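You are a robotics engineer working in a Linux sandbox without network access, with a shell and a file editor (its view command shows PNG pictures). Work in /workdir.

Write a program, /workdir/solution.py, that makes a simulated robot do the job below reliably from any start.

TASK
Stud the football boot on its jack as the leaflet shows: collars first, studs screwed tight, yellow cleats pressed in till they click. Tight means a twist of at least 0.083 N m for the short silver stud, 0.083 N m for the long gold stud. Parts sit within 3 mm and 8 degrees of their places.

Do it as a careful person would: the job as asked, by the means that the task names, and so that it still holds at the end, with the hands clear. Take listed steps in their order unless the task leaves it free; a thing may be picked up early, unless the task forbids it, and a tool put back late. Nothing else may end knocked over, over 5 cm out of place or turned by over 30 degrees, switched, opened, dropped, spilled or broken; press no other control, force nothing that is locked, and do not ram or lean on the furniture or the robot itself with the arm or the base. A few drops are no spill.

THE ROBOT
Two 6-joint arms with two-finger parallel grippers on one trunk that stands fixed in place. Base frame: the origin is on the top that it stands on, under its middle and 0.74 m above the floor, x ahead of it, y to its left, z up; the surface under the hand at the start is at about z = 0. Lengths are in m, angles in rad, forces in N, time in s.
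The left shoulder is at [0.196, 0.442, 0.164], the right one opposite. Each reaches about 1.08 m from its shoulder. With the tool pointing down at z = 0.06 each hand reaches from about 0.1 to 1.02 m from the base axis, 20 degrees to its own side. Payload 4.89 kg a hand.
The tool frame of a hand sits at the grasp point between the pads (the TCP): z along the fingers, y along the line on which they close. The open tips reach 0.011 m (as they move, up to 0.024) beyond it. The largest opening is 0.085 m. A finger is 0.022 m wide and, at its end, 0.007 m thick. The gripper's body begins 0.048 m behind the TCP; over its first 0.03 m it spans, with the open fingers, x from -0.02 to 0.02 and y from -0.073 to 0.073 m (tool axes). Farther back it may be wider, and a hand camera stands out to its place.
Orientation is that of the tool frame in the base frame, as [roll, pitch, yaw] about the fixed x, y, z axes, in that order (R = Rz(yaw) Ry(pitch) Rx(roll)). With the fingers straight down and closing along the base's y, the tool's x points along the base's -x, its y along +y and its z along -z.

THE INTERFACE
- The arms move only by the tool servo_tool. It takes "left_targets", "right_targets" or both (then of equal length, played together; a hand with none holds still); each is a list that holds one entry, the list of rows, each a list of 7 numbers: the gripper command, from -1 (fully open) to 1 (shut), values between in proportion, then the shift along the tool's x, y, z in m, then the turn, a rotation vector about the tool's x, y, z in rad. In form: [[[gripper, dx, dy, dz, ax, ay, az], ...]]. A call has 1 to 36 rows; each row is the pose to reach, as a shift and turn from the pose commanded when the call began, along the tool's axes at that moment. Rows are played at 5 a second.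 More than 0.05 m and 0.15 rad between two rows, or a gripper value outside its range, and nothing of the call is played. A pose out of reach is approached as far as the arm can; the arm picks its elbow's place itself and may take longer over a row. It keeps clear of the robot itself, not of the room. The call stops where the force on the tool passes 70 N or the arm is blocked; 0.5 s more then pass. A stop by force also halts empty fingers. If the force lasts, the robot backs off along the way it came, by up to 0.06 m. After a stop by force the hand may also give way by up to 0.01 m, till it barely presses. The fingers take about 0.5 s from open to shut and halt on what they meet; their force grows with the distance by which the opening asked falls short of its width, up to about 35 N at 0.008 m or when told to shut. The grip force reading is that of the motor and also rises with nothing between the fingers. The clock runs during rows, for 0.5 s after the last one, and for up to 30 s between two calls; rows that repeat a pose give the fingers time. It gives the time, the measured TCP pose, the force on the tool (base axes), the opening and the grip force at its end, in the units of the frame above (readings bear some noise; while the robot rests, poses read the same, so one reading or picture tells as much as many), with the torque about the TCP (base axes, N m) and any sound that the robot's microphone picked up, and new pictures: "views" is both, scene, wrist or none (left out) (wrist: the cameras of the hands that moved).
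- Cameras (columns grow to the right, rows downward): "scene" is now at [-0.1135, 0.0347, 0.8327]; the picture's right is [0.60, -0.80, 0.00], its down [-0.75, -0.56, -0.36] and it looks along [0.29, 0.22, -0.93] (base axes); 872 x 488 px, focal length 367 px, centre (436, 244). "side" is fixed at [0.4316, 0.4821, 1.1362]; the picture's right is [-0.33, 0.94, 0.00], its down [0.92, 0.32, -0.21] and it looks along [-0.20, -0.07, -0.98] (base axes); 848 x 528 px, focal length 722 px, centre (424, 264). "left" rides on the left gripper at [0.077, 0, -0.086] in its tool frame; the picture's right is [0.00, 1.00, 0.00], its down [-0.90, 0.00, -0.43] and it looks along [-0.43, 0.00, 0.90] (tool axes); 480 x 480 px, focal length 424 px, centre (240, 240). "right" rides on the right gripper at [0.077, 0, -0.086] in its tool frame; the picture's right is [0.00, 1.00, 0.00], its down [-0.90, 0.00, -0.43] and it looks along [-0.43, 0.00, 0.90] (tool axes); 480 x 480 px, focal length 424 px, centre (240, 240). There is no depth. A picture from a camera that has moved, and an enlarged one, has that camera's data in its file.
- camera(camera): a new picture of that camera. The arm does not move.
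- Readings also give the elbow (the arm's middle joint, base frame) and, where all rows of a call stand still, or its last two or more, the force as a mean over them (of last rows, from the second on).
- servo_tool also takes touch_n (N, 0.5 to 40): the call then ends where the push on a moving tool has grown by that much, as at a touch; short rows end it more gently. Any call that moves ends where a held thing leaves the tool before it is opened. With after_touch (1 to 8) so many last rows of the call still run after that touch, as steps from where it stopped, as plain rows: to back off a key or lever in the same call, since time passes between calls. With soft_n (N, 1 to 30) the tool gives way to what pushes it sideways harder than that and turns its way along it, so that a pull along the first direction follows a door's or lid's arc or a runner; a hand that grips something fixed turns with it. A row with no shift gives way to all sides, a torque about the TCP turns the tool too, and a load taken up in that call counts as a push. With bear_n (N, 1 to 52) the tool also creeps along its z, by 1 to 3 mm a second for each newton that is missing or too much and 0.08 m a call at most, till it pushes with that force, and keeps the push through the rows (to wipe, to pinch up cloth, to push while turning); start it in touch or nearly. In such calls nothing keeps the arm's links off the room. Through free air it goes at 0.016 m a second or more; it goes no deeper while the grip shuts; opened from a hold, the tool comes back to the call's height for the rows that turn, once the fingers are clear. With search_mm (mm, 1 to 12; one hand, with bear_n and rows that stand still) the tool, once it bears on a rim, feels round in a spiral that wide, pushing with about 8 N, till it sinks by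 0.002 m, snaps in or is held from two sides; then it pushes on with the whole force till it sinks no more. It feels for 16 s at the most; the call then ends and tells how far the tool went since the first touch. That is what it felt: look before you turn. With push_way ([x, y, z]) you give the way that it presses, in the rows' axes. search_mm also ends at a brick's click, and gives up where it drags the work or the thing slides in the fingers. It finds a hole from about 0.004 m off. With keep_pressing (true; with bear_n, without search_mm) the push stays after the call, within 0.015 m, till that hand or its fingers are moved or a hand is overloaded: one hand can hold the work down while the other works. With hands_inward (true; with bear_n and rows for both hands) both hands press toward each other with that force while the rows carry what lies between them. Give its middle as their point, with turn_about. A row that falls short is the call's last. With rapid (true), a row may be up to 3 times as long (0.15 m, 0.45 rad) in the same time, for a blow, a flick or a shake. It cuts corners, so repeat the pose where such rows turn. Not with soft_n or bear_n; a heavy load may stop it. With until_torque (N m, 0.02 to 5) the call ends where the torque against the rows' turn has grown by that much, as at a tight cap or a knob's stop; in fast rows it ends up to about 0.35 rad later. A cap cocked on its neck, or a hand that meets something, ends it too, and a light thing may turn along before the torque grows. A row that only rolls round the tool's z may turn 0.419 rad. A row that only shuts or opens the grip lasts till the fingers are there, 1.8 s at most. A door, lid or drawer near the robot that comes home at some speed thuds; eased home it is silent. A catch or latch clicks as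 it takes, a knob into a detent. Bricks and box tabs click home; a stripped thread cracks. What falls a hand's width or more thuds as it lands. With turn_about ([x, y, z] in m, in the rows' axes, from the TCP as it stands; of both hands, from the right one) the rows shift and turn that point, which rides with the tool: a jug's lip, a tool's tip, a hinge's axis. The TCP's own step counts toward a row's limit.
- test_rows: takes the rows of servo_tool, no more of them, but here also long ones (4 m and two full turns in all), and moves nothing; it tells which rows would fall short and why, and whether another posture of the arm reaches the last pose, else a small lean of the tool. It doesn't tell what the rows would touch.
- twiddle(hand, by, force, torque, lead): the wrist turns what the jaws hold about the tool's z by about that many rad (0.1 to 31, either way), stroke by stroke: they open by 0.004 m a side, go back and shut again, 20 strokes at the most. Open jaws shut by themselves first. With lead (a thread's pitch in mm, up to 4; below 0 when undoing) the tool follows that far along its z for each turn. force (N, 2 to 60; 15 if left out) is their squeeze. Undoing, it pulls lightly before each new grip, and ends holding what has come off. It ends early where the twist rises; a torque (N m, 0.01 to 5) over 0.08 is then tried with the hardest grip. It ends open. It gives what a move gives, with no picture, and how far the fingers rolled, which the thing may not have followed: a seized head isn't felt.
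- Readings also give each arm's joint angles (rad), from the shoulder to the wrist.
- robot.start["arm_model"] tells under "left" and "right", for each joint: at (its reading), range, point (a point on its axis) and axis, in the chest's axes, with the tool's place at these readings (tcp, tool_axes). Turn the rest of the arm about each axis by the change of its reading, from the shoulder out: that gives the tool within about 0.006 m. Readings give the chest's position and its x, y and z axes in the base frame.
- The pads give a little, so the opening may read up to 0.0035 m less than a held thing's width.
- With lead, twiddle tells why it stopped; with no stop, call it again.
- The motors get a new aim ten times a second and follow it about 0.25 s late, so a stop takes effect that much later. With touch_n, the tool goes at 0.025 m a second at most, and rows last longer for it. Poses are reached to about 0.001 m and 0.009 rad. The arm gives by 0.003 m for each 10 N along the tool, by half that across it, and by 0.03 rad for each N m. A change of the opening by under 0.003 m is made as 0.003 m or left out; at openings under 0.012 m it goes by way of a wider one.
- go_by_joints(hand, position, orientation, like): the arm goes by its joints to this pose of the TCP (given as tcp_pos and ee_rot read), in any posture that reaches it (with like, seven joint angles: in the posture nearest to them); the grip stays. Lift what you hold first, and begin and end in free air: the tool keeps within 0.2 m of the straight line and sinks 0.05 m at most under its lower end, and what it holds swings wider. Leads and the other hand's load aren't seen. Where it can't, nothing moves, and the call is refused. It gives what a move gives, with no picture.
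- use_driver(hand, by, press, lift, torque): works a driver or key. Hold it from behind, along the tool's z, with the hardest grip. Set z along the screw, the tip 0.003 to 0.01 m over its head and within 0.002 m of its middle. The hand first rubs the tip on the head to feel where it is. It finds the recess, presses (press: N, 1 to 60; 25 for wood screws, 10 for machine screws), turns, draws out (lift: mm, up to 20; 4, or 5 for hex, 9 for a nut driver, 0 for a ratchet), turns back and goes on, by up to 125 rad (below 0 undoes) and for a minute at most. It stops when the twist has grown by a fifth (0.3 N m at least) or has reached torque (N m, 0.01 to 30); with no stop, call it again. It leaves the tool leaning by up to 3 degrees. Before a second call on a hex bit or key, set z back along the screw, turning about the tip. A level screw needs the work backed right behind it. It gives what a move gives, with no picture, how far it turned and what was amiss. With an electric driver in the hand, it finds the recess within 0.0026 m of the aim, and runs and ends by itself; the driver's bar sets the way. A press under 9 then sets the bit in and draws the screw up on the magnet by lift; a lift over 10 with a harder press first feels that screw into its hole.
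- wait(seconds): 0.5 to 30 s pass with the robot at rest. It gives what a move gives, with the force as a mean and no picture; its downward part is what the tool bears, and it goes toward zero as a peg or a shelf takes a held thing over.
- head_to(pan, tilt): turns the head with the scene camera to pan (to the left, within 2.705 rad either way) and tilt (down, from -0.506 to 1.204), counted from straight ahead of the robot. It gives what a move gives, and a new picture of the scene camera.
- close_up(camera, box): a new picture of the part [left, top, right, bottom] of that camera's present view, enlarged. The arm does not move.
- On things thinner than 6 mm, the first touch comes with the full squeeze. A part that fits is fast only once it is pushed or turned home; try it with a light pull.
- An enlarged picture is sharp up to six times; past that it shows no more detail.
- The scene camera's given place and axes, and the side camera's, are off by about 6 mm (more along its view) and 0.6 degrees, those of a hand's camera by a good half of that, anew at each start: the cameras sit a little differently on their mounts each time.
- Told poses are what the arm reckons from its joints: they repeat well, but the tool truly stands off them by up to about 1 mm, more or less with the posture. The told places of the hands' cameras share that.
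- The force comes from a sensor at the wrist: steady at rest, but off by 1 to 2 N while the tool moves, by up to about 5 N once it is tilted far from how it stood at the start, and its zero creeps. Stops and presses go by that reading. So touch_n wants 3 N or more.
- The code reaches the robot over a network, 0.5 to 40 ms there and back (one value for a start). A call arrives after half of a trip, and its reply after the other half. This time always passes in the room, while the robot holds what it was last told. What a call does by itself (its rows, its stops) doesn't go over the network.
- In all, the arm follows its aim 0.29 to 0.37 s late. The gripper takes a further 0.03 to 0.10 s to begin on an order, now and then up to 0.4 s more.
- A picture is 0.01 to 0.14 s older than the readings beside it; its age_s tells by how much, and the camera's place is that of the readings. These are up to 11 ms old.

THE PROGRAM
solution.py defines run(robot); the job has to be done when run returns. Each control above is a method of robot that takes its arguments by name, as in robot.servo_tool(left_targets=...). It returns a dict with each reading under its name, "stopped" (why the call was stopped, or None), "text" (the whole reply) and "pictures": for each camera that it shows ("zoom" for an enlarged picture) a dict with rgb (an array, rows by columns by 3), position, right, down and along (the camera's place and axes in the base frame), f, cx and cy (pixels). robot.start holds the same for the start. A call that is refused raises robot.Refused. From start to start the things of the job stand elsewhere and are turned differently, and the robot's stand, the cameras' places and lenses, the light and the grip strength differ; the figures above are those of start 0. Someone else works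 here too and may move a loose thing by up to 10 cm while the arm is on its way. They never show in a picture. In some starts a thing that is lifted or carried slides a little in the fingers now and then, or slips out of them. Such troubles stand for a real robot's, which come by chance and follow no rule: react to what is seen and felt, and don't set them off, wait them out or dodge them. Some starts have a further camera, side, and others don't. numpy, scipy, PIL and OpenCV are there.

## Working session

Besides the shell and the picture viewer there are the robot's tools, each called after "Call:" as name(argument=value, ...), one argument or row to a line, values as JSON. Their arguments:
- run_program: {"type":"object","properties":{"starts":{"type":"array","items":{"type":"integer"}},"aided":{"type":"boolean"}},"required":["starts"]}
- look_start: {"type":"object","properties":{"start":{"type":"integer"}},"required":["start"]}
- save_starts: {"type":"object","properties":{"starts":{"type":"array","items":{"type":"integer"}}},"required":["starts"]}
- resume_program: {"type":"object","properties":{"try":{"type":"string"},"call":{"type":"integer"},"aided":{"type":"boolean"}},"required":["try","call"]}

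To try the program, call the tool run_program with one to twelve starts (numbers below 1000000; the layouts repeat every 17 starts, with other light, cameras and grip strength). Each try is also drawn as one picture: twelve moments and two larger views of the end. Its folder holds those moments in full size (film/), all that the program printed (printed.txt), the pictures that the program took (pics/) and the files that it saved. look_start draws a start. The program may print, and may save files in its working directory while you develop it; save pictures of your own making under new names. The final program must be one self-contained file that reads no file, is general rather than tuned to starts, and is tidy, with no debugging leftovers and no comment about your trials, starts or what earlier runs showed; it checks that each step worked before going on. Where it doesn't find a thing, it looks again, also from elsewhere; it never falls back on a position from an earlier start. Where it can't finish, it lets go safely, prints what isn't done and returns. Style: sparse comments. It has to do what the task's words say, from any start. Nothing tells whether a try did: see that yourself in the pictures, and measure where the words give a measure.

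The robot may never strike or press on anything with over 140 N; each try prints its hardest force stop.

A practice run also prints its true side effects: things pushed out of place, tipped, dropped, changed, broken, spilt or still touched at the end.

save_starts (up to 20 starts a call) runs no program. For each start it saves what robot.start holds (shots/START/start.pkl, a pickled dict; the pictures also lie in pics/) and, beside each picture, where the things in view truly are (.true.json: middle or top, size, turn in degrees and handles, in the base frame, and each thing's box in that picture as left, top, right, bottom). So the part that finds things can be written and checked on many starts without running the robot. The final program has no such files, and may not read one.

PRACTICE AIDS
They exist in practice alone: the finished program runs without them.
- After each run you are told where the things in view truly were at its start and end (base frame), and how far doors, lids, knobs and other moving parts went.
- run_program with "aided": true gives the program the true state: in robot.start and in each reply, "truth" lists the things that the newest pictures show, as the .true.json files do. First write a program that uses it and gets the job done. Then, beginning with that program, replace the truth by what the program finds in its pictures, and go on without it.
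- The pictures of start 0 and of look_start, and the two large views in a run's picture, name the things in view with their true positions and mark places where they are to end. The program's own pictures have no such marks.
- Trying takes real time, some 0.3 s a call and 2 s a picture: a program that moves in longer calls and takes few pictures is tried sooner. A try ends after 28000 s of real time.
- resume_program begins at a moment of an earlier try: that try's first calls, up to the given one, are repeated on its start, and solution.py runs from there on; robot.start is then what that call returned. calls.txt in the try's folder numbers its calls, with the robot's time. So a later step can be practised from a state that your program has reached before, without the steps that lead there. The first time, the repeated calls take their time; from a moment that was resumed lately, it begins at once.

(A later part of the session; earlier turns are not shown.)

```bash
cd /workdir && ls && ls lib && wc -l lib/*.py && cat mk.py && cat lib/a_geom.py lib/b_view.py
```

```text
ba0.py
ba1.py
cal.py
dims.py
dims2.py
dl.py
fc.py
fc2.py
feas.py
feas2.py
ft.py
id.py
id2.py
id3.py
id4.py
lay.py
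lib
mk.py
mont.py
ms.py
my
pics
pl.py
pl2.py
pl3.py
runs
shots
solution.py
src
st.py
start0
sv.py
sv2.py
sv3.py
tl.py
tr.py
a_geom.py
b_view.py
c_parts.py
d_space.py
e_fixtures.py
f_hand.py
g_survey.py
h_bench.py
i_plans.py
j_moves.py
k_job.py
x_boot.py
x_dev.py
x_hand0.py
x_mast.py
x_s2.py
x_s3.py
x_survey.py
x_t1.py
  124 lib/a_geom.py
  254 lib/b_view.py
   73 lib/c_parts.py
  187 lib/d_space.py
   47 lib/e_fixtures.py
  117 lib/f_hand.py
  140 lib/g_survey.py
  103 lib/h_bench.py
   64 lib/i_plans.py
  140 lib/j_moves.py
  132 lib/k_job.py
   34 lib/x_boot.py
   53 lib/x_dev.py
   54 lib/x_hand0.py
   46 lib/x_mast.py
   28 lib/x_s2.py
   96 lib/x_s3.py
   27 lib/x_survey.py
   30 lib/x_t1.py
 1749 total
import sys,glob,types
def lib(*names):
    src=''.join(open(f).read() for f in sorted(glob.glob('/workdir/lib/[a-w]_*.py')) if not names or f.split('/')[-1][0] in names)
    return src
if __name__=='__main__':
    src=lib()+''.join(open('/workdir/lib/'+f).read() for f in sys.argv[1:])
    open('/workdir/solution.py','w').write(src); compile(src,'s','exec'); print(len(src.split('\n')),'lines')
"""Studs a football boot: collars, studs screwed tight, cleats pressed in."""
import itertools
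from collections import namedtuple

import cv2
import numpy as np
from scipy import fft, ndimage
from scipy.spatial import ConvexHull, cKDTree
from scipy.spatial.transform import Rotation

MM = 0.001
DEG = np.pi / 180
X, Y, Z = np.eye(3)
norm = np.linalg.norm


class Trouble(Exception):
    pass


# ---------------------------------------------------------------- geometry

def turn(vector):
    return Rotation.from_rotvec(np.array(vector, float)).as_matrix()


def turn_of(R):
    return Rotation.from_matrix(R).as_rotvec()


def unit(v):
    return v / norm(v, axis=-1, keepdims=True)


def pose(p=(0, 0, 0), R=np.eye(3)):
    T = np.eye(4)
    T[:3, :3], T[:3, 3] = R, p
    return T


def inverse(T):
    return pose(-T[:3, :3].T @ T[:3, 3], T[:3, :3].T)


def apply(T, points):
    return points @ T[:3, :3].T + T[:3, 3]


def shifted(T, v):
    return pose(T[:3, 3] + v, T[:3, :3])


def between(A, B, t):
    w = turn_of(A[:3, :3].T @ B[:3, :3])
    return pose(A[:3, 3] + t * (B[:3, 3] - A[:3, 3]), A[:3, :3] @ turn(t * w))


def gap(A, B):
    """Distance and angle between two poses."""
    cosine = ((A * B)[..., :3, :3].sum((-2, -1)) - 1) / 2
    return norm((A - B)[..., :3, 3], axis=-1), np.arccos(np.clip(cosine, -1, 1))


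def down(yaw=0.0, tilt=0.0):
    """Tool pointing down; a positive tilt raises the side with the camera."""
    return turn(yaw * Z) @ np.diag([-1.0, 1, -1]) @ turn(tilt * Y)


# -------------------------------------------------------------- kinematics

SHOULDER = np.array([0.06, -0.42, 0.164])
UPPER, FORE, SIDE, WRIST, TOOL = 0.425, 0.392, 0.134, 0.1, 0.242
JOINT_LOW = np.array([-2.9, -1.6, 0.25, -1.1, 0.35, -3.0])
JOINT_HIGH = np.array([2.9, 1.9, 2.77, 4.7, 2.8, 3.0])
MIRROR = {'right': np.ones(4), 'left': np.array([1.0, -1, 1, 1])}


def mirrored(name, T):
    return T * np.outer(MIRROR[name], MIRROR[name])


def forward(name, q):
    """Tool poses and the chain of joint centres for joint angles (n, 6)."""
    a0, a1, a2, a3, a4, a5 = q.T[:, :, None]
    out = np.cos(a0) * X + np.sin(a0) * Y
    side = np.cross(Z, out)

    def along(a):
        return np.sin(a) * out + np.cos(a) * Z

    elbow = SHOULDER + UPPER * along(a1)
    first = elbow + FORE * along(a1 + a2)
    v = along(a1 + a2 - a3 + np.pi / 2)
    second = first + SIDE * side
    third = second + WRIST * v
    z = np.sin(a4) * along(a1 + a2 - a3 + np.pi) + np.cos(a4) * side
    x = -v * np.cos(a5) - np.cross(z, v) * np.sin(a5)
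    T = np.tile(np.eye(4), (len(q), 1, 1))
    T[:, :3] = np.stack([x, np.cross(z, x), z, third + TOOL * z], 2)
    chain = [SHOULDER + 0.136 * side, elbow + 0.136 * side, elbow, first, second, third, third + 0.1 * z]
    return mirrored(name, T), np.stack(chain, 1) * MIRROR[name][:3]


def joints(name, T):
    """Joint angles for tool poses (n, 4, 4), elbow up; NaN where out of reach."""
    T = mirrored(name, np.asarray(T))
    x, z = T[:, :3, 0], T[:, :3, 2]
    third = T[:, :3, 3] - TOOL * z - SHOULDER
    with np.errstate(invalid='ignore'):
        a0 = np.arctan2(third[:, 1], third[:, 0]) - np.arcsin(SIDE / norm(third[:, :2], axis=1))
        out = np.cos(a0)[:, None] * X + np.sin(a0)[:, None] * Y
        a4 = np.arccos((z * np.cross(Z, out)).sum(1))
        pitch = np.arctan2((z * out).sum(1), z[:, 2]) % (2 * np.pi) - np.pi / 2
        v = np.sin(pitch)[:, None] * out + np.cos(pitch)[:, None] * Z
        s, t = ((third - WRIST * v) * out).sum(1), (third - WRIST * v)[:, 2]
        a2 = np.arccos((s * s + t * t - UPPER ** 2 - FORE ** 2) / (2 * UPPER * FORE))
    a1 = np.arctan2(s, t) - np.arctan2(FORE * np.sin(a2), UPPER + FORE * np.cos(a2))
    a5 = np.arctan2(-(x * np.cross(z, v)).sum(1), -(x * v).sum(1))
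    return np.stack([a0, a1, a2, a1 + a2 - pitch + np.pi / 2, a4, a5], 1)


def joint_room(q):
    """Distance to the nearest joint limit; negative where out of reach."""
    return np.nan_to_num(np.minimum(q - JOINT_LOW, JOINT_HIGH - q).min(1), nan=-1.0)


# ---------------------------------------------------------------- pictures

class View:
    """A picture, the pose of its camera (x right, y down, z along) and the blocks that hide things from it."""

    def __init__(self, rgb, T, f, centre, screens=()):
        self.rgb, self.T, self.f, self.centre, self.screens = rgb, T, f, np.array(centre, float), list(screens)
        self.eye = T[:3, 3]
        self._slopes = None

    def depth(self, points):
        return (points - self.eye) @ self.T[:3, 2]

    def project(self, points):
        local = (points - self.eye) @ self.T[:3, :3]
        return self.centre + self.f * local[..., :2] / np.maximum(local[..., 2:], MM)

    def ray(self, uv):
        flat = (np.asarray(uv, float) - self.centre) / self.f
        return flat @ self.T[:3, :2].T + self.T[:3, 2]

    def on_level(self, uv, z):
        ray = self.ray(uv)
        return self.eye + ray * (z - self.eye[2]) / ray[..., 2:]

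    def sees(self, points, border=2, screens=()):
        uv = self.project(points)
        seen = ((uv >= border) & (uv < np.array(self.rgb.shape[1::-1]) - 1 - border)).all(-1)
        for block in (*self.screens, *screens):
            if seen.any():
                seen[seen] = ~block.hides(points[seen], self.eye)
        return seen

    def colours(self, points):
        return sample(self.rgb, self.project(points)).astype(float)

    def around(self, point, radius, pixel):
        """The part of the picture round a point, rescaled to so many metres a pixel there."""
        f = self.depth(point) / pixel
        k, half = f / self.f, int(radius / pixel)
        shift = half - k * self.project(point)
        rgb = cv2.GaussianBlur(self.rgb, (0, 0), 0.4 / k) if k < 0.9 else self.rgb
        rgb = cv2.warpAffine(rgb, np.c_[k * np.eye(2), shift], (2 * half, 2 * half),
                             flags=cv2.INTER_CUBIC, borderMode=cv2.BORDER_REPLICATE)
        return View(rgb, self.T, f, k * self.centre + shift, self.screens)

    def slopes(self):
        if self._slopes is None:
            self._slopes = gradients(self.rgb)
        return self._slopes


def tones(rgb, blur=1.0):
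    """Log brightness, redness and yellowness."""
    mix = np.float32([[0.3, 0.5, 0.2], [0.7, -0.7, 0], [0.3, 0.3, -0.6]])
    return np.log(cv2.GaussianBlur(rgb.astype(np.float32), (0, 0), blur) + 20) @ mix.T


def gradients(rgb):
    image = tones(rgb)
    return [cv2.Sobel(image, -1, *d, scale=1 / 8) for d in ((1, 0), (0, 1))]


def sample(image, uv):
    uv = np.asarray(uv, np.float32)
    grid = uv.reshape(-1, uv.shape[-2] if uv.ndim > 2 else 1, 2)
    values = cv2.remap(image, grid, None, cv2.INTER_LINEAR, borderMode=cv2.BORDER_REPLICATE)
    return values.reshape(uv.shape[:-1] + image.shape[2:])


def edge_strength(across, along, signed):
    """0 to 1: how clearly the gradients show an edge that runs the expected way."""
    a, b = (across ** 2).sum(-1), (along ** 2).sum(-1)
    size = np.sqrt(a) * (a / (a + 3 * b + 1e-9))
    if signed:
        size = size * (across[..., 0] > 0)
    return size / (size + 0.015)


# ------------------------------------------------------------------ shapes

def ring(radius, z, n=24):
    a = np.arange(n) * 2 * np.pi / n
    return np.c_[radius * np.cos(a), radius * np.sin(a), np.full(n, z)]


def oblong(length, width, z):
    return np.array([(i * length / 2, j * width / 2, z) for i, j in ((1, 1), (-1, 1), (-1, -1), (1, -1))])


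def dots(a, b, step):
    n = max(1, round(norm(b - a) / step))
    return [np.r_[a + (b - a) * (i + 0.5) / n, unit(b - a)] for i in range(n)]


class Outline:
    """Lines (corners in mm) seen from above; a signed one is darker on its left."""

    def __init__(self, lines, step=0.7, signed=True, closed=True):
        rows = np.array([d for line in lines for a, b in zip(line, [*line[1:], *line[:closed]])
                         for d in dots(np.array(a, float), np.array(b, float), step)])
        self.points, self.tangents, self.signed = rows[:, :3] * MM, rows[:, 3:], signed

    def edges(self, eye):
        return self.points, self.tangents


class Solid:
    """A union of convex pieces (corners in mm), with further rims drawn on its faces."""
    signed = False

    def __init__(self, pieces, rims=(), step=0.7):
        hulls = [ConvexHull(np.vstack(piece)) for piece in pieces]
        self.planes = [np.unique(h.equations.round(5), axis=0) * [1, 1, 1, MM] for h in hulls]
        self.corners = np.vstack([h.points[h.vertices] for h in hulls]) * MM
        rows = []
        for hull in hulls:
            for i, j in zip(np.repeat(range(hull.nsimplex), 3), hull.neighbors.ravel()):
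                n, m = hull.equations[[i, j], :3]
                if i < j and n @ m < 0.9999:
                    a, b = hull.points[np.intersect1d(*hull.simplices[[i, j]])]
                    rows += [np.r_[d, n, m, n @ m < 0.92] for d in dots(a, b, step)]
        for rim, n in rims:
            rows += [np.r_[d, n, n, 1] for a, b in zip(rim, np.roll(rim, 1, 0)) for d in dots(a, b, step)]
        rows = np.array(rows)
        self.points, self.tangents = rows[:, :3] * MM, rows[:, 3:6]
        self.normals, self.sharp = rows[:, 6:12].reshape(-1, 2, 3), rows[:, 12] > 0

    def hides(self, points, eye):
        hidden = np.zeros(len(points), bool)
        for planes in self.planes:
            start = points @ planes[:, :3].T + planes[:, 3] + 0.05 * MM
            rate = (eye - points) @ planes[:, :3].T + 1e-12
            t = -start / rate
            hidden |= np.where(rate < 0, t, 0).max(1).clip(0) < np.where(rate > 0, t, 1).min(1)
        return hidden

    def edges(self, eye):
        facing = (np.einsum('nkc,nc->nk', self.normals, eye - self.points) > 0).sum(1)
        chosen = np.flatnonzero((facing == 1) | (facing == 2) & self.sharp)
        chosen = chosen[~self.hides(self.points[chosen], eye)]
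        return self.points[chosen], self.tangents[chosen]


def drawn(shape, T, view):
    """The shape's visible edge points: in space, in the picture, their normals there and weights."""
    points, tangents = shape.edges(apply(inverse(T), view.eye))
    points, tangents = apply(T, points), tangents @ T[:3, :3].T
    uv = view.project(points)
    run = view.project(points + MM * tangents) - uv
    seen = view.sees(points)
    normal = unit(run[seen] + 1e-9) @ np.array([[0, 1], [-1, 0]])
    return points[seen], uv[seen], normal, norm(run[seen], axis=1) * view.depth(points[seen]) / view.f / MM


def profile(view, uv, normal, offsets, signed):
    spots = uv[:, None] + offsets[:, None] * normal[:, None]
    du, dv = (sample(s, spots) for s in view.slopes())
    nu, nv = normal.T[:, :, None, None]
    return edge_strength(du * nu + dv * nv, dv * nu - du * nv, signed)


def match(shape, T, view):
    """0 to 1: how much of the shape's outline the picture shows at this pose."""
    _, uv, normal, weight = drawn(shape, T, view)
    if len(uv) < 8:
        return 0.0
    return np.average(profile(view, uv, normal, np.array([-0.5, 0.5]), shape.signed).max(1), weights=weight)


def evidence(shape, T, view):
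    """Like match, but counts for more the longer the outline that it explains."""
    return (match(shape, T, view) - 0.4) * drawn(shape, T, view)[3].sum()


def refine(sights, T, spread, axes=np.eye(3), reaches=(4, 3, 2, 2)):
    """Moves a pose till the edges of each (shape, view) lie on those in the picture.

    spread: how far the pose may be off, along and about the given axes."""
    spread, moved = np.maximum(spread, 1e-9), np.zeros(6)
    for reach in reaches:
        offsets, rows = np.arange(-reach, reach + 0.1, 0.5), []
        for shape, view in sights:
            points, uv, normal, weight = drawn(shape, T, view)
            if len(uv) < 4:
                continue
            strength = profile(view, uv, normal, offsets, shape.signed)
            k = (strength * (1 - 0.25 * (offsets / reach) ** 2))[:, 1:-1].argmax(1) + 1
            raw = strength / (1 - strength)
            low, peak, high = (raw[np.arange(len(k)), k + d] for d in (-1, 0, 1))
            found = offsets[k] + np.clip(0.25 * (high - low) / np.maximum(2 * peak - low - high, 1e-6), -0.5, 0.5)
            pull = np.c_[normal, -(normal * (uv - view.centre)).sum(1) / view.f] @ view.T[:3, :3].T @ axes
            pull *= view.f / view.depth(points)[:, None]
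            rows.append(np.c_[pull, np.cross((points - T[:3, 3]) @ axes, pull), found,
                              weight * (peak / (1 + peak)) ** 2])
        if not rows:
            break
        rows = np.vstack(rows)
        J, found, step = rows[:, :6] * spread, rows[:, 6], np.zeros(6)
        for _ in range(4):
            weight = rows[:, 7] / (1 + ((found - J @ step) / (0.3 * reach)) ** 2)
            step = np.linalg.solve(J.T * weight @ J + np.eye(6), J.T * weight @ found - moved)
        moved += step
        step = step * spread
        T = pose(T[:3, 3] + axes @ step[:3], turn(axes @ step[3:]) @ T[:3, :3])
    return T


def search(shape, poses, view, reach, keep=3):
    """Tries each pose at all shifts of up to reach pixels; gives the best as (score, pose, pixel shift)."""
    du, dv = view.slopes()
    ways = 24 if shape.signed else 12
    maps = []
    for a in np.arange(ways) * np.pi / 12:
        c, s = np.float32([np.cos(a), np.sin(a)])
        strength = edge_strength(du * c + dv * s, dv * c - du * s, shape.signed)
        maps.append(np.pad(cv2.GaussianBlur(strength, (0, 0), 0.8), reach))
    windows = np.lib.stride_tricks.sliding_window_view(np.array(maps), (2 * reach + 1,) * 2, (1, 2))
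    results = []
    for T in poses:
        _, uv, normal, weight = drawn(shape, T, view)
        if len(uv) < 8:
            continue
        way = np.rint(np.arctan2(normal[:, 1], normal[:, 0]) * 12 / np.pi).astype(int) % ways
        u, v = np.rint(uv).astype(int).T
        score = np.tensordot(np.float32(weight), windows[way, v, u], 1) - 0.25 * weight.sum()
        best = np.unravel_index(score.argmax(), score.shape)
        results.append((float(score[best]), T, np.array(best[::-1]) - reach))
    return sorted(results, key=lambda r: -r[0])[:keep]


def slid(T, view, shift):
    """The pose moved on its level so that it shifts by so many pixels in the picture."""
    return pose(view.on_level(view.project(T[:3, 3]) + shift, T[2, 3]), T[:3, :3])


def locate(shape, poses, views, reach, spread):
    """The best fit within reach of any of these poses, as (match, pose); the last view is the nearest."""
    def sights(point, pixel, radius):
        return [(shape, view.around(point, radius, pixel * MM)) for view in views]

    coarse, fits = sights(poses[0][:3, 3], 0.3, 0.024 + reach), []
    near = coarse[-1][1]
    for _, T, shift in search(shape, poses, near, int(reach / (0.3 * MM))):
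        T = refine(coarse[-1:], slid(T, near, shift), np.multiply(spread, [1, 1, 0, 1, 1, 1]), reaches=(3, 2))
        T = refine(coarse, T, spread, reaches=(6, 4, 3, 2))
        fits.append((sum(evidence(shape, T, view) for _, view in coarse), T))
    if not fits:
        return 0.0, poses[0]
    T = max(fits, key=lambda fit: fit[0])[1]
    T = refine(sights(T[:3, 3], 0.15, 0.024), T, np.multiply(spread, 0.5), reaches=(3, 2, 2))
    return match(shape, T, near), T
```

```bash
cd /workdir && cat lib/c_parts.py lib/d_space.py lib/e_fixtures.py
```

```text
# ------------------------------------------------------------------- parts
# Each part's frame has z up as it sits on the boot, and its origin on the face it sits on.

class Kind:
    """rests: its attitudes on a flat top; jaws: the lines on which it is held true;
    core: the stretch of its axis for the pads to cover; drop: how high over a hole it may be let go."""

    def __init__(self, name, count, shape, rests, jaws, core, drop):
        self.name, self.count, self.shape, self.core, self.drop = name, count, shape, np.array(core) * MM, drop * MM
        self.rests = [turn(yaw * DEG * Z) @ turn(tilt * DEG) for tilt, step in rests for yaw in range(0, 360, step)]
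        self.jaws = ring(1, 0, jaws)
        self.middle = (shape.corners.min(0) + shape.corners.max(0)) / 2

    def laid(self, R, point):
        """Its pose in this attitude on a top, with its middle over the point."""
        return pose(point - R @ self.middle * [1, 1, 0] - (self.shape.corners @ R[2]).min() * Z, R)


def stud(name, count, length, core):
    shape = Solid([[ring(7.5, 0, 6), ring(7.5, length, 6)],
                   [ring(6.2, length), ring(5.4, length + 2.3), ring(1.9, length + 3.4)],
                   [ring(2.3, 0, 16), ring(2.3, -9.1, 16), ring(1.5, -10.6, 16)]])
    return Kind(name, count, shape, [(90 * X, 8)], 12, core, 7.5)


SILVER = stud('short silver stud', 4, 8, (3.5, 8))
GOLD = stud('long gold stud', 2, 13, (6.5, 12))
CLEAT = Kind('yellow cleat', 2, Solid([[oblong(20, 8.5, 0), oblong(19.4, 7.4, 8), oblong(14, 3, 12)],
                                       [oblong(12, 3.8, 0), oblong(12, 3.8, -3.9), oblong(9.6, 2.1, -5.7)]]),
             [(90 * X, 8), (90 * Y, 10)], 4, (5, 8), 5.5)
COLLAR = Kind('red collar', 6, Solid([[ring(9.8, 0), ring(8.15, 7)]], rims=[(ring(5, 7), Z), (ring(5, 0), -Z)]),
              [(0 * X, 360), (180 * X, 360), (30 * X, 20), (103 * X, 12)], 24, (2.5, 7), 1.5)
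KINDS = (COLLAR, SILVER, GOLD, CLEAT)


class Part:
    def __init__(self, kind, T, seat=None):
        self.kind, self.T, self.seat = kind, T, seat

    def middle(self):
        return apply(self.T, self.kind.middle)

    def upright(self):
        return self.T[2, 2] > (0.7 if self.kind is COLLAR else 0.97)

    def block(self):
        return Block(self.kind.shape.corners, self.T)

    def shows(self, view):
        """Whether a picture has the part's outline and colour at its pose."""
        view, centre = view.around(self.middle(), 0.02, 0.3 * MM), apply(self.T, 4 * MM * Z)
        points = drawn(self.kind.shape, self.T, view)[0]
        points = points[apply(inverse(self.T), points)[:, 2] > -0.1 * MM]
        if len(points) < 8:
            return False
        _, red, yellow = np.median(sample(tones(view.rgb), view.project(centre + 0.75 * (points - centre))), 0)
        least, coloured = {COLLAR: (0.66, red > 0.17), CLEAT: (0.66, yellow > 0.17 and red < 0.22),
                           GOLD: (0.68, red < 0.25), SILVER: (0.45, red < 0.12 and yellow < 0.2)}[self.kind]
        return coloured and match(self.kind.shape, self.T, view) > least

    def threaded(self, view):
        """Whether a picture shows ribs all along the shank, and not beside it."""
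        axis = self.T[:3, 2]
        side = unit(np.cross(axis, view.eye - self.T[:3, 3]))
        along, ribs = np.arange(-9, -1.25, 0.1)[:, None] * axis + 2 * np.cross(side, axis), []
        for offset in (0, -5, 5):
            points = self.T[:3, 3] + (along + (offset + np.linspace(-1.2, 1.2, 5))[:, None, None] * side) * MM
            grey = np.log(view.colours(points).mean(-1) + 20)
            fine = ndimage.gaussian_filter1d(grey, 1) - ndimage.gaussian_filter1d(grey, 4)
            ribs.append(abs(np.diff(fine))[:, :76].reshape(5, 4, 19).mean((0, 2)).min())
        return ribs[0] > 0.006 + 1.3 * min(ribs[1:])


# --------------------------------------------------------------- obstacles

WAYS = unit(np.array([d for d in itertools.product(range(-2, 3), repeat=3) if np.gcd.reduce(d) == 1], float))
FAR = 0.03


class Block:
    """A convex obstacle: the hull of some corners, grown by a margin."""

    def __init__(self, corners, T=np.eye(4), margin=0.0):
        hull = ConvexHull(corners)
        corners = apply(T, hull.points[hull.vertices])
        normals = np.unique(np.vstack([WAYS, hull.equations[:, :3]]).round(4), axis=0) @ T[:3, :3].T
        self.normals, self.offsets = np.float32(normals.T), np.float32((corners @ normals.T).max(0) + margin)
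        self.low, self.high = corners.min(0) - margin, corners.max(0) + margin

    def distance(self, points):
        return (np.float32(points) @ self.normals - self.offsets).max(-1)

    def hides(self, points, eye):
        hidden, rays, middle = np.zeros(len(points), bool), points - eye, (self.low + self.high) / 2 - eye
        share = (rays @ middle / (rays * rays).sum(1)).clip(0, 1)
        near = norm(share[:, None] * rays - middle, axis=1) < norm(self.high - self.low) / 2
        start, end = np.float32(points[near]) @ self.normals - self.offsets, np.float32(eye) @ self.normals - self.offsets
        t, entering = start / (start - end + np.float32(1e-12)), end < start
        hidden[near] = np.where(entering, t, 0).max(1).clip(0) < np.where(entering, 1, t).min(1).clip(None, 1)
        return hidden


def box(x, y, z):
    return np.array(list(itertools.product(x, y, z)), float) * MM


def drum(radius, low, high, n=12):
    return np.vstack([ring(radius, low, n), ring(radius, high, n)]) * MM


def rod(a, b, radius):
    return Block(np.vstack([end + radius * WAYS[::3] for end in (a, b)]), margin=0.1 * radius)


def room(blocks, balls):
    """For each set of balls (n, m, 4): its least clearance, and how crowded it is."""
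    least, crowding = np.full(len(balls), FAR), np.zeros(len(balls))
    points, radii = balls[..., :3], balls[..., 3]
    low, high = points - radii[..., None] - FAR, points + radii[..., None] + FAR
    lowest, highest = low.min((0, 1)), high.max((0, 1))
    for block in blocks:
        if (lowest > block.high).any() or (highest < block.low).any():
            continue
        near = ((low < block.high) & (high > block.low)).all(-1)
        clear = np.full(near.shape, FAR)
        clear[near] = block.distance(points[near]) - radii[near]
        least = np.minimum(least, clear.min(1))
        for group in (clear[:, :PAD_BALLS], clear[:, PAD_BALLS:]):
            crowding += np.exp(-group.min(1).clip(0) / (4 * MM))
    return least, crowding


def tip_of(width):
    """How far the fingertips reach beyond the TCP at this opening."""
    return np.sqrt(0.057 ** 2 - (width / 2 - 0.0054) ** 2) - 0.0326


def finger_blocks(T, width):
    w, tip = width / 2 / MM, tip_of(width) / MM
    pad = box((-11, 11), (w + 0.3, w + 7), (tip - 38, tip - 0.5))
    rest = np.vstack([box((-7.5, 7.5), (w + 7, w + 13.5), [tip - 6]), box((-12, 12), (w, w + 32), [tip - 42]),
                      box((-18, 18), (w - 12, w + 45), [tip - 75])])
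    return [Block(corners * (1, side, 1), T) for corners in (pad, rest) for side in (1, -1)]


def arm_blocks(name, T, margin=0.0):
    chain = forward(name, np.nan_to_num(joints(name, [T])))[1][0]
    links = ((0, 0.07), (1, 0.075), (2, 0.055), (3, 0.055), (4, 0.055))
    shoulder = rod(chain[0], SHOULDER * MIRROR[name][:3], 0.08 + margin)
    return [shoulder, *[rod(chain[i], chain[i + 1], r + margin) for i, r in links]]


def idle_blocks(name, T):
    return arm_blocks(name, T, 0.025) + [Block(box((-60, 110), (-80, 80), (-240, 25)), T, 0.025)]


PAD_BALLS = 40


def gripper_balls(width):
    """The gripper as balls (x, y, z, radius) in the tool frame, the pads first."""
    w, tip = width / 2 / MM, tip_of(width) / MM
    pad = [(x, w + y, tip, 0) for x in (-11, 0, 11) for y in (0, 7)] + [(x, w + 3.5, tip - 8, 0) for x in (-11, 11)]
    pad += [(x, w + 3.5, tip - z, 3.8) for x in (-7.2, 0, 7.2) for z in (3.8, 12, 22, 32)]
    side = [(x, w + 13.5, tip - 6, 0.5) for x in (-7.5, 7.5)]
    side += [(0, w + 6 + 18 * t, tip - 14 - 35 * t, 8.5) for t in np.linspace(0, 1, 5)]
    side += [(0, (w + 24) * (1 - t) + (56 + 0.2 * w) * t, -26 - 42 * t, 11) for t in np.linspace(0.2, 1, 5)]
    side += [(x, (w + 6) * (1 - t) + 12 * t, tip - 64 - 20 * t, 12) for x in (-8, 8) for t in (0, 1)]
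    side += [(0, 27, -78, 22), (-46, 8, -90, 12), (-46, 8, -112, 12), (-55, 17, -80, 2), (18, 17, -106, 16),
             (-18, 17, -106, 16)]
    middle = [(0, 0, -76, 24), (81, 0, -98, 26), (50, 0, -112, 20), (0, 0, -120, 40), (0, 0, -150, 42)]
    flip = np.array([1, -1, 1, 1])
    return np.vstack([pad, pad * flip, side, side * flip, middle]) * MM


LINK_BALLS = [(0, 0.5, 70), (0, 0.75, 65), (1, 0, 75), (1, 1, 70), (2, 0.25, 55), (2, 0.5, 50), (2, 0.75, 50),
              (3, 0, 62), (3, 0.5, 50), (4, 0, 62), (4, 0.5, 50), (5, 0, 62), (5, 0.6, 48)]


def arm_balls(name, q, tool):
    """The tool's balls and the arm's, in the base frame, for joint angles (n, 6)."""
    T, chain = forward(name, np.nan_to_num(q))
    link, share, radius = np.array(LINK_BALLS).T
    link = link.astype(int)
    centres = np.concatenate([tool[:, :3] @ T[:, :3, :3].transpose(0, 2, 1) + T[:, None, :3, 3],
                              chain[:, link] + share[:, None] * (chain[:, link + 1] - chain[:, link])], 1)
    radii = np.broadcast_to(np.r_[tool[:, 3], radius * MM], centres.shape[:2])
    return np.dstack([centres, radii])


TABLE = Block(box((-900, 1500), (-1500, 1500), (-500, 0)))
TRUNK = [Block(drum(52, 0, 80)), Block(box((-140, 78), (-25, 25), (80, 108))),
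         rod(np.array([0, 0, 0.1]), np.array([-0.08, 0, 0.85]), 0.03),
         *[Block(drum(80, 0, 235), pose(SHOULDER * MIRROR[name][:3] * [1, 1, 0])) for name in MIRROR]]


def arm_room(name, poses, tool, blocks):
    """Least clearance (negative where out of reach) and crowding of an arm at these tool poses."""
    q = joints(name, poses)
    balls = arm_balls(name, q, tool)
    least, crowding = room(blocks, balls)
    bulk, links = balls[:, np.flatnonzero(tool[:, 3] > 10 * MM), None], balls[:, None, len(tool):len(tool) + 9]
    own = (norm(bulk[..., :3] - links[..., :3], axis=-1) - bulk[..., 3] - links[..., 3]).min((1, 2)) + 5 * MM
    free = joint_room(q)
    return (np.where(free > 0, np.minimum(least, own), -1.0),
            crowding + np.exp(-free.clip(0) / 0.05) + np.exp(-own.clip(0) / 0.01))


def line(A, B, step=0.04, angle=0.13):
    d, a = gap(A, B)
    n = max(1, int(np.ceil(max(d / step, a / angle))))
    return [between(A, B, (i + 1) / n) for i in range(n)]


def swing(name, A, B):
    """Poses from A to B with the joints moving evenly."""
    q = joints(name, [A, B])
    if np.isnan(q).any():
        return line(A, B)
    fine = forward(name, np.linspace(*q, 21))[0]
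    d, a = np.max([gap(*pair) for pair in zip(fine, fine[1:])], 0)
    return [*forward(name, np.linspace(*q, int(20 * max(d / 0.044, a / 0.135)) + 2))[0][1:-1], B]


def back(T, distance):
    return T @ pose((0, 0, -distance))


def route(name, start, goal, tool, blocks):
    """A free way as three legs: out from the start, across, and in to the goal. None if there is none."""
    def slack(poses, ends):
        need = np.min([c + 0.15 * np.array([gap(T, end)[0] for T in poses]) for end, c in ends], 0)
        return (arm_room(name, poses, tool, blocks)[0] - need.clip(None, 0.02)).min()

    def exits(T, end):
        found = [(0.0, [T])]
        for distance, height in itertools.product((0, 0.04, 0.09), (0, 0.1, 0.2, 0.3, 0.42)):
            B = back(T, distance)
            if height > B[2, 3] + 0.03 or distance > height:
                up = shifted(B, max(height - B[2, 3], 0) * Z)
                poses = [T, *line(T, B, 0.02), *line(B, up)]
                found.append((slack(poses, [end]), poses))
        return [way for way in found if way[0] > -0.012]

    ends = list(zip((start, goal), arm_room(name, [start, goal], tool, blocks)[0].clip(-0.1)))
    pairs = [(len(a) + len(b) + gap(a[-1], b[-1])[0] / 0.04, min(s, t), a, b)
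             for s, a in exits(start, ends[0]) for t, b in exits(goal, ends[1])]
    best = (-0.012, None)
    for _, free, a, b in sorted(pairs, key=lambda pair: pair[0]):
        if free > best[0]:
            across = swing(name, a[-1], b[-1])
            halves = [between(P, Q, 0.5) for P, Q in zip([a[-1], *across], across)]
            free = min(free, slack(across + halves, ends))
            if free > best[0]:
                best = (free, (a[1:], across, b[-2::-1]))
            if free > -MM:
                break
    return best[1]


# ---------------------------------------------------------------- fixtures
# Sizes in mm, in each fixture's own frame, which lies on the bench.

HOLDER_TOP, TRAY_TOP, PEG_TOP, SOLE, INSERT_TOP = 16, 8, 16, 118, 122.1
HOLES = [(x, y, HOLDER_TOP) for x in (-60, 0) for y in (-50, 0, 50)]
HOLDER_SLOTS = [(60, y, HOLDER_TOP) for y in (-25, 25)]
PEGS = [(x, y, PEG_TOP) for x in (-30, 30) for y in (-50, 0, 50)]
FRONT = [(-20.2, -86, SOLE), (22.8, -86, SOLE), (-26.2, -36.2, SOLE), (26.2, -36.2, SOLE)]
HEEL = [(-17.1, 74.2, SOLE), (17.1, 74.2, SOLE)]
SOLE_SLOTS = [(3.2, -116.3, SOLE), (0.9, -61.2, SOLE)]
# Sections of the boot from toe to heel: y, the sole's two edges, the lowest point.
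LAST = np.array([(-136, 0, 9, 100), (-130, -9, 18, 88), (-120, -18, 25, 80), (-100, -29.5, 34.5, 70),
                 (-80, -37.5, 39.5, 64), (-60, -42, 42, 56), (-40, -42.5, 40.5, 49), (-20, -38, 34.5, 43),
                 (0, -33, 25.5, 37), (20, -30.5, 25, 37), (60, -30, 27.5, 38), (80, -27, 26, 38),
                 (100, -20.5, 20.5, 40), (110, -13, 13, 42), (115.5, -3, 3, 44)])
BENCH = ((-0.05, 0.75), (-0.65, 0.75))
LEAFLET_HEIGHT, LEAFLET_DEPTH = 0.265, 0.193

HOLDER_RIM = Outline([oblong(180, 160, HOLDER_TOP)], 3, signed=False)
HOLDER_MARKS = Outline([ring(2.8, 0, 10) + p for p in HOLES] + [oblong(13, 5, 0) + p for p in HOLDER_SLOTS], 2)
TRAY_RIM = Outline([oblong(120, 160, TRAY_TOP)], 3, signed=False)
TRAY_MARKS = Outline([ring(3.5, 1, 10)[::-1] + (x, y, TRAY_TOP) for x in (-53, 53) for y in (-73, 73)], 2)
BOOT_RIM = Outline([[(b, y, SOLE) for y, _, b, _ in LAST] + [(a, y, SOLE) for y, a, _, _ in LAST[::-1]]], 3, signed=False)
BOOT_MARKS = Outline([ring(2.4, INSERT_TOP - SOLE, 10) + p for p in FRONT + HEEL] + [oblong(13, 5, 0) + p for p in SOLE_SLOTS], 2)
FIXTURES = ((HOLDER_RIM, HOLDER_MARKS), (TRAY_RIM, TRAY_MARKS), (BOOT_RIM, BOOT_MARKS))


def holder_blocks(T):
    return [Block(box((-90, 90), (-80, 80), (0, HOLDER_TOP)), T)]


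def tray_blocks(T):
    pegs = [Block(drum(r, 0, z), T @ pose((x * MM, y * MM, 0))) for x, y, _ in PEGS for r, z in ((7, PEG_TOP), (3.5, 21))]
    return [Block(box((-60, 60), (-80, 80), (0, TRAY_TOP)), T), *pegs]


def boot_blocks(T):
    def section(y, a, b, low):
        waist, inset = 0.4 * SOLE + 0.6 * low, 0.2 * (b - a)
        return [(a, y, SOLE), (b, y, SOLE), (a - 1, y, waist), (b + 1, y, waist), (a + inset, y, low), (b - inset, y, low)]

    upper = [Block(np.vstack([section(*s) for s in LAST[i:j]]) * MM, T) for i, j in ((0, 4), (3, 8), (7, 10), (9, 15))]
    bolts = [Block(drum(9, 0, 19), T @ pose((x * MM, y * MM, 0))) for x in (-35, 35) for y in (-30, 97)]
    return [*upper, *bolts, Block(box((-51, 51), (-45, 108), (0, 11)), T),
            Block(drum(25, 0, 45), T @ pose((0, 55 * MM, 0)))]
```

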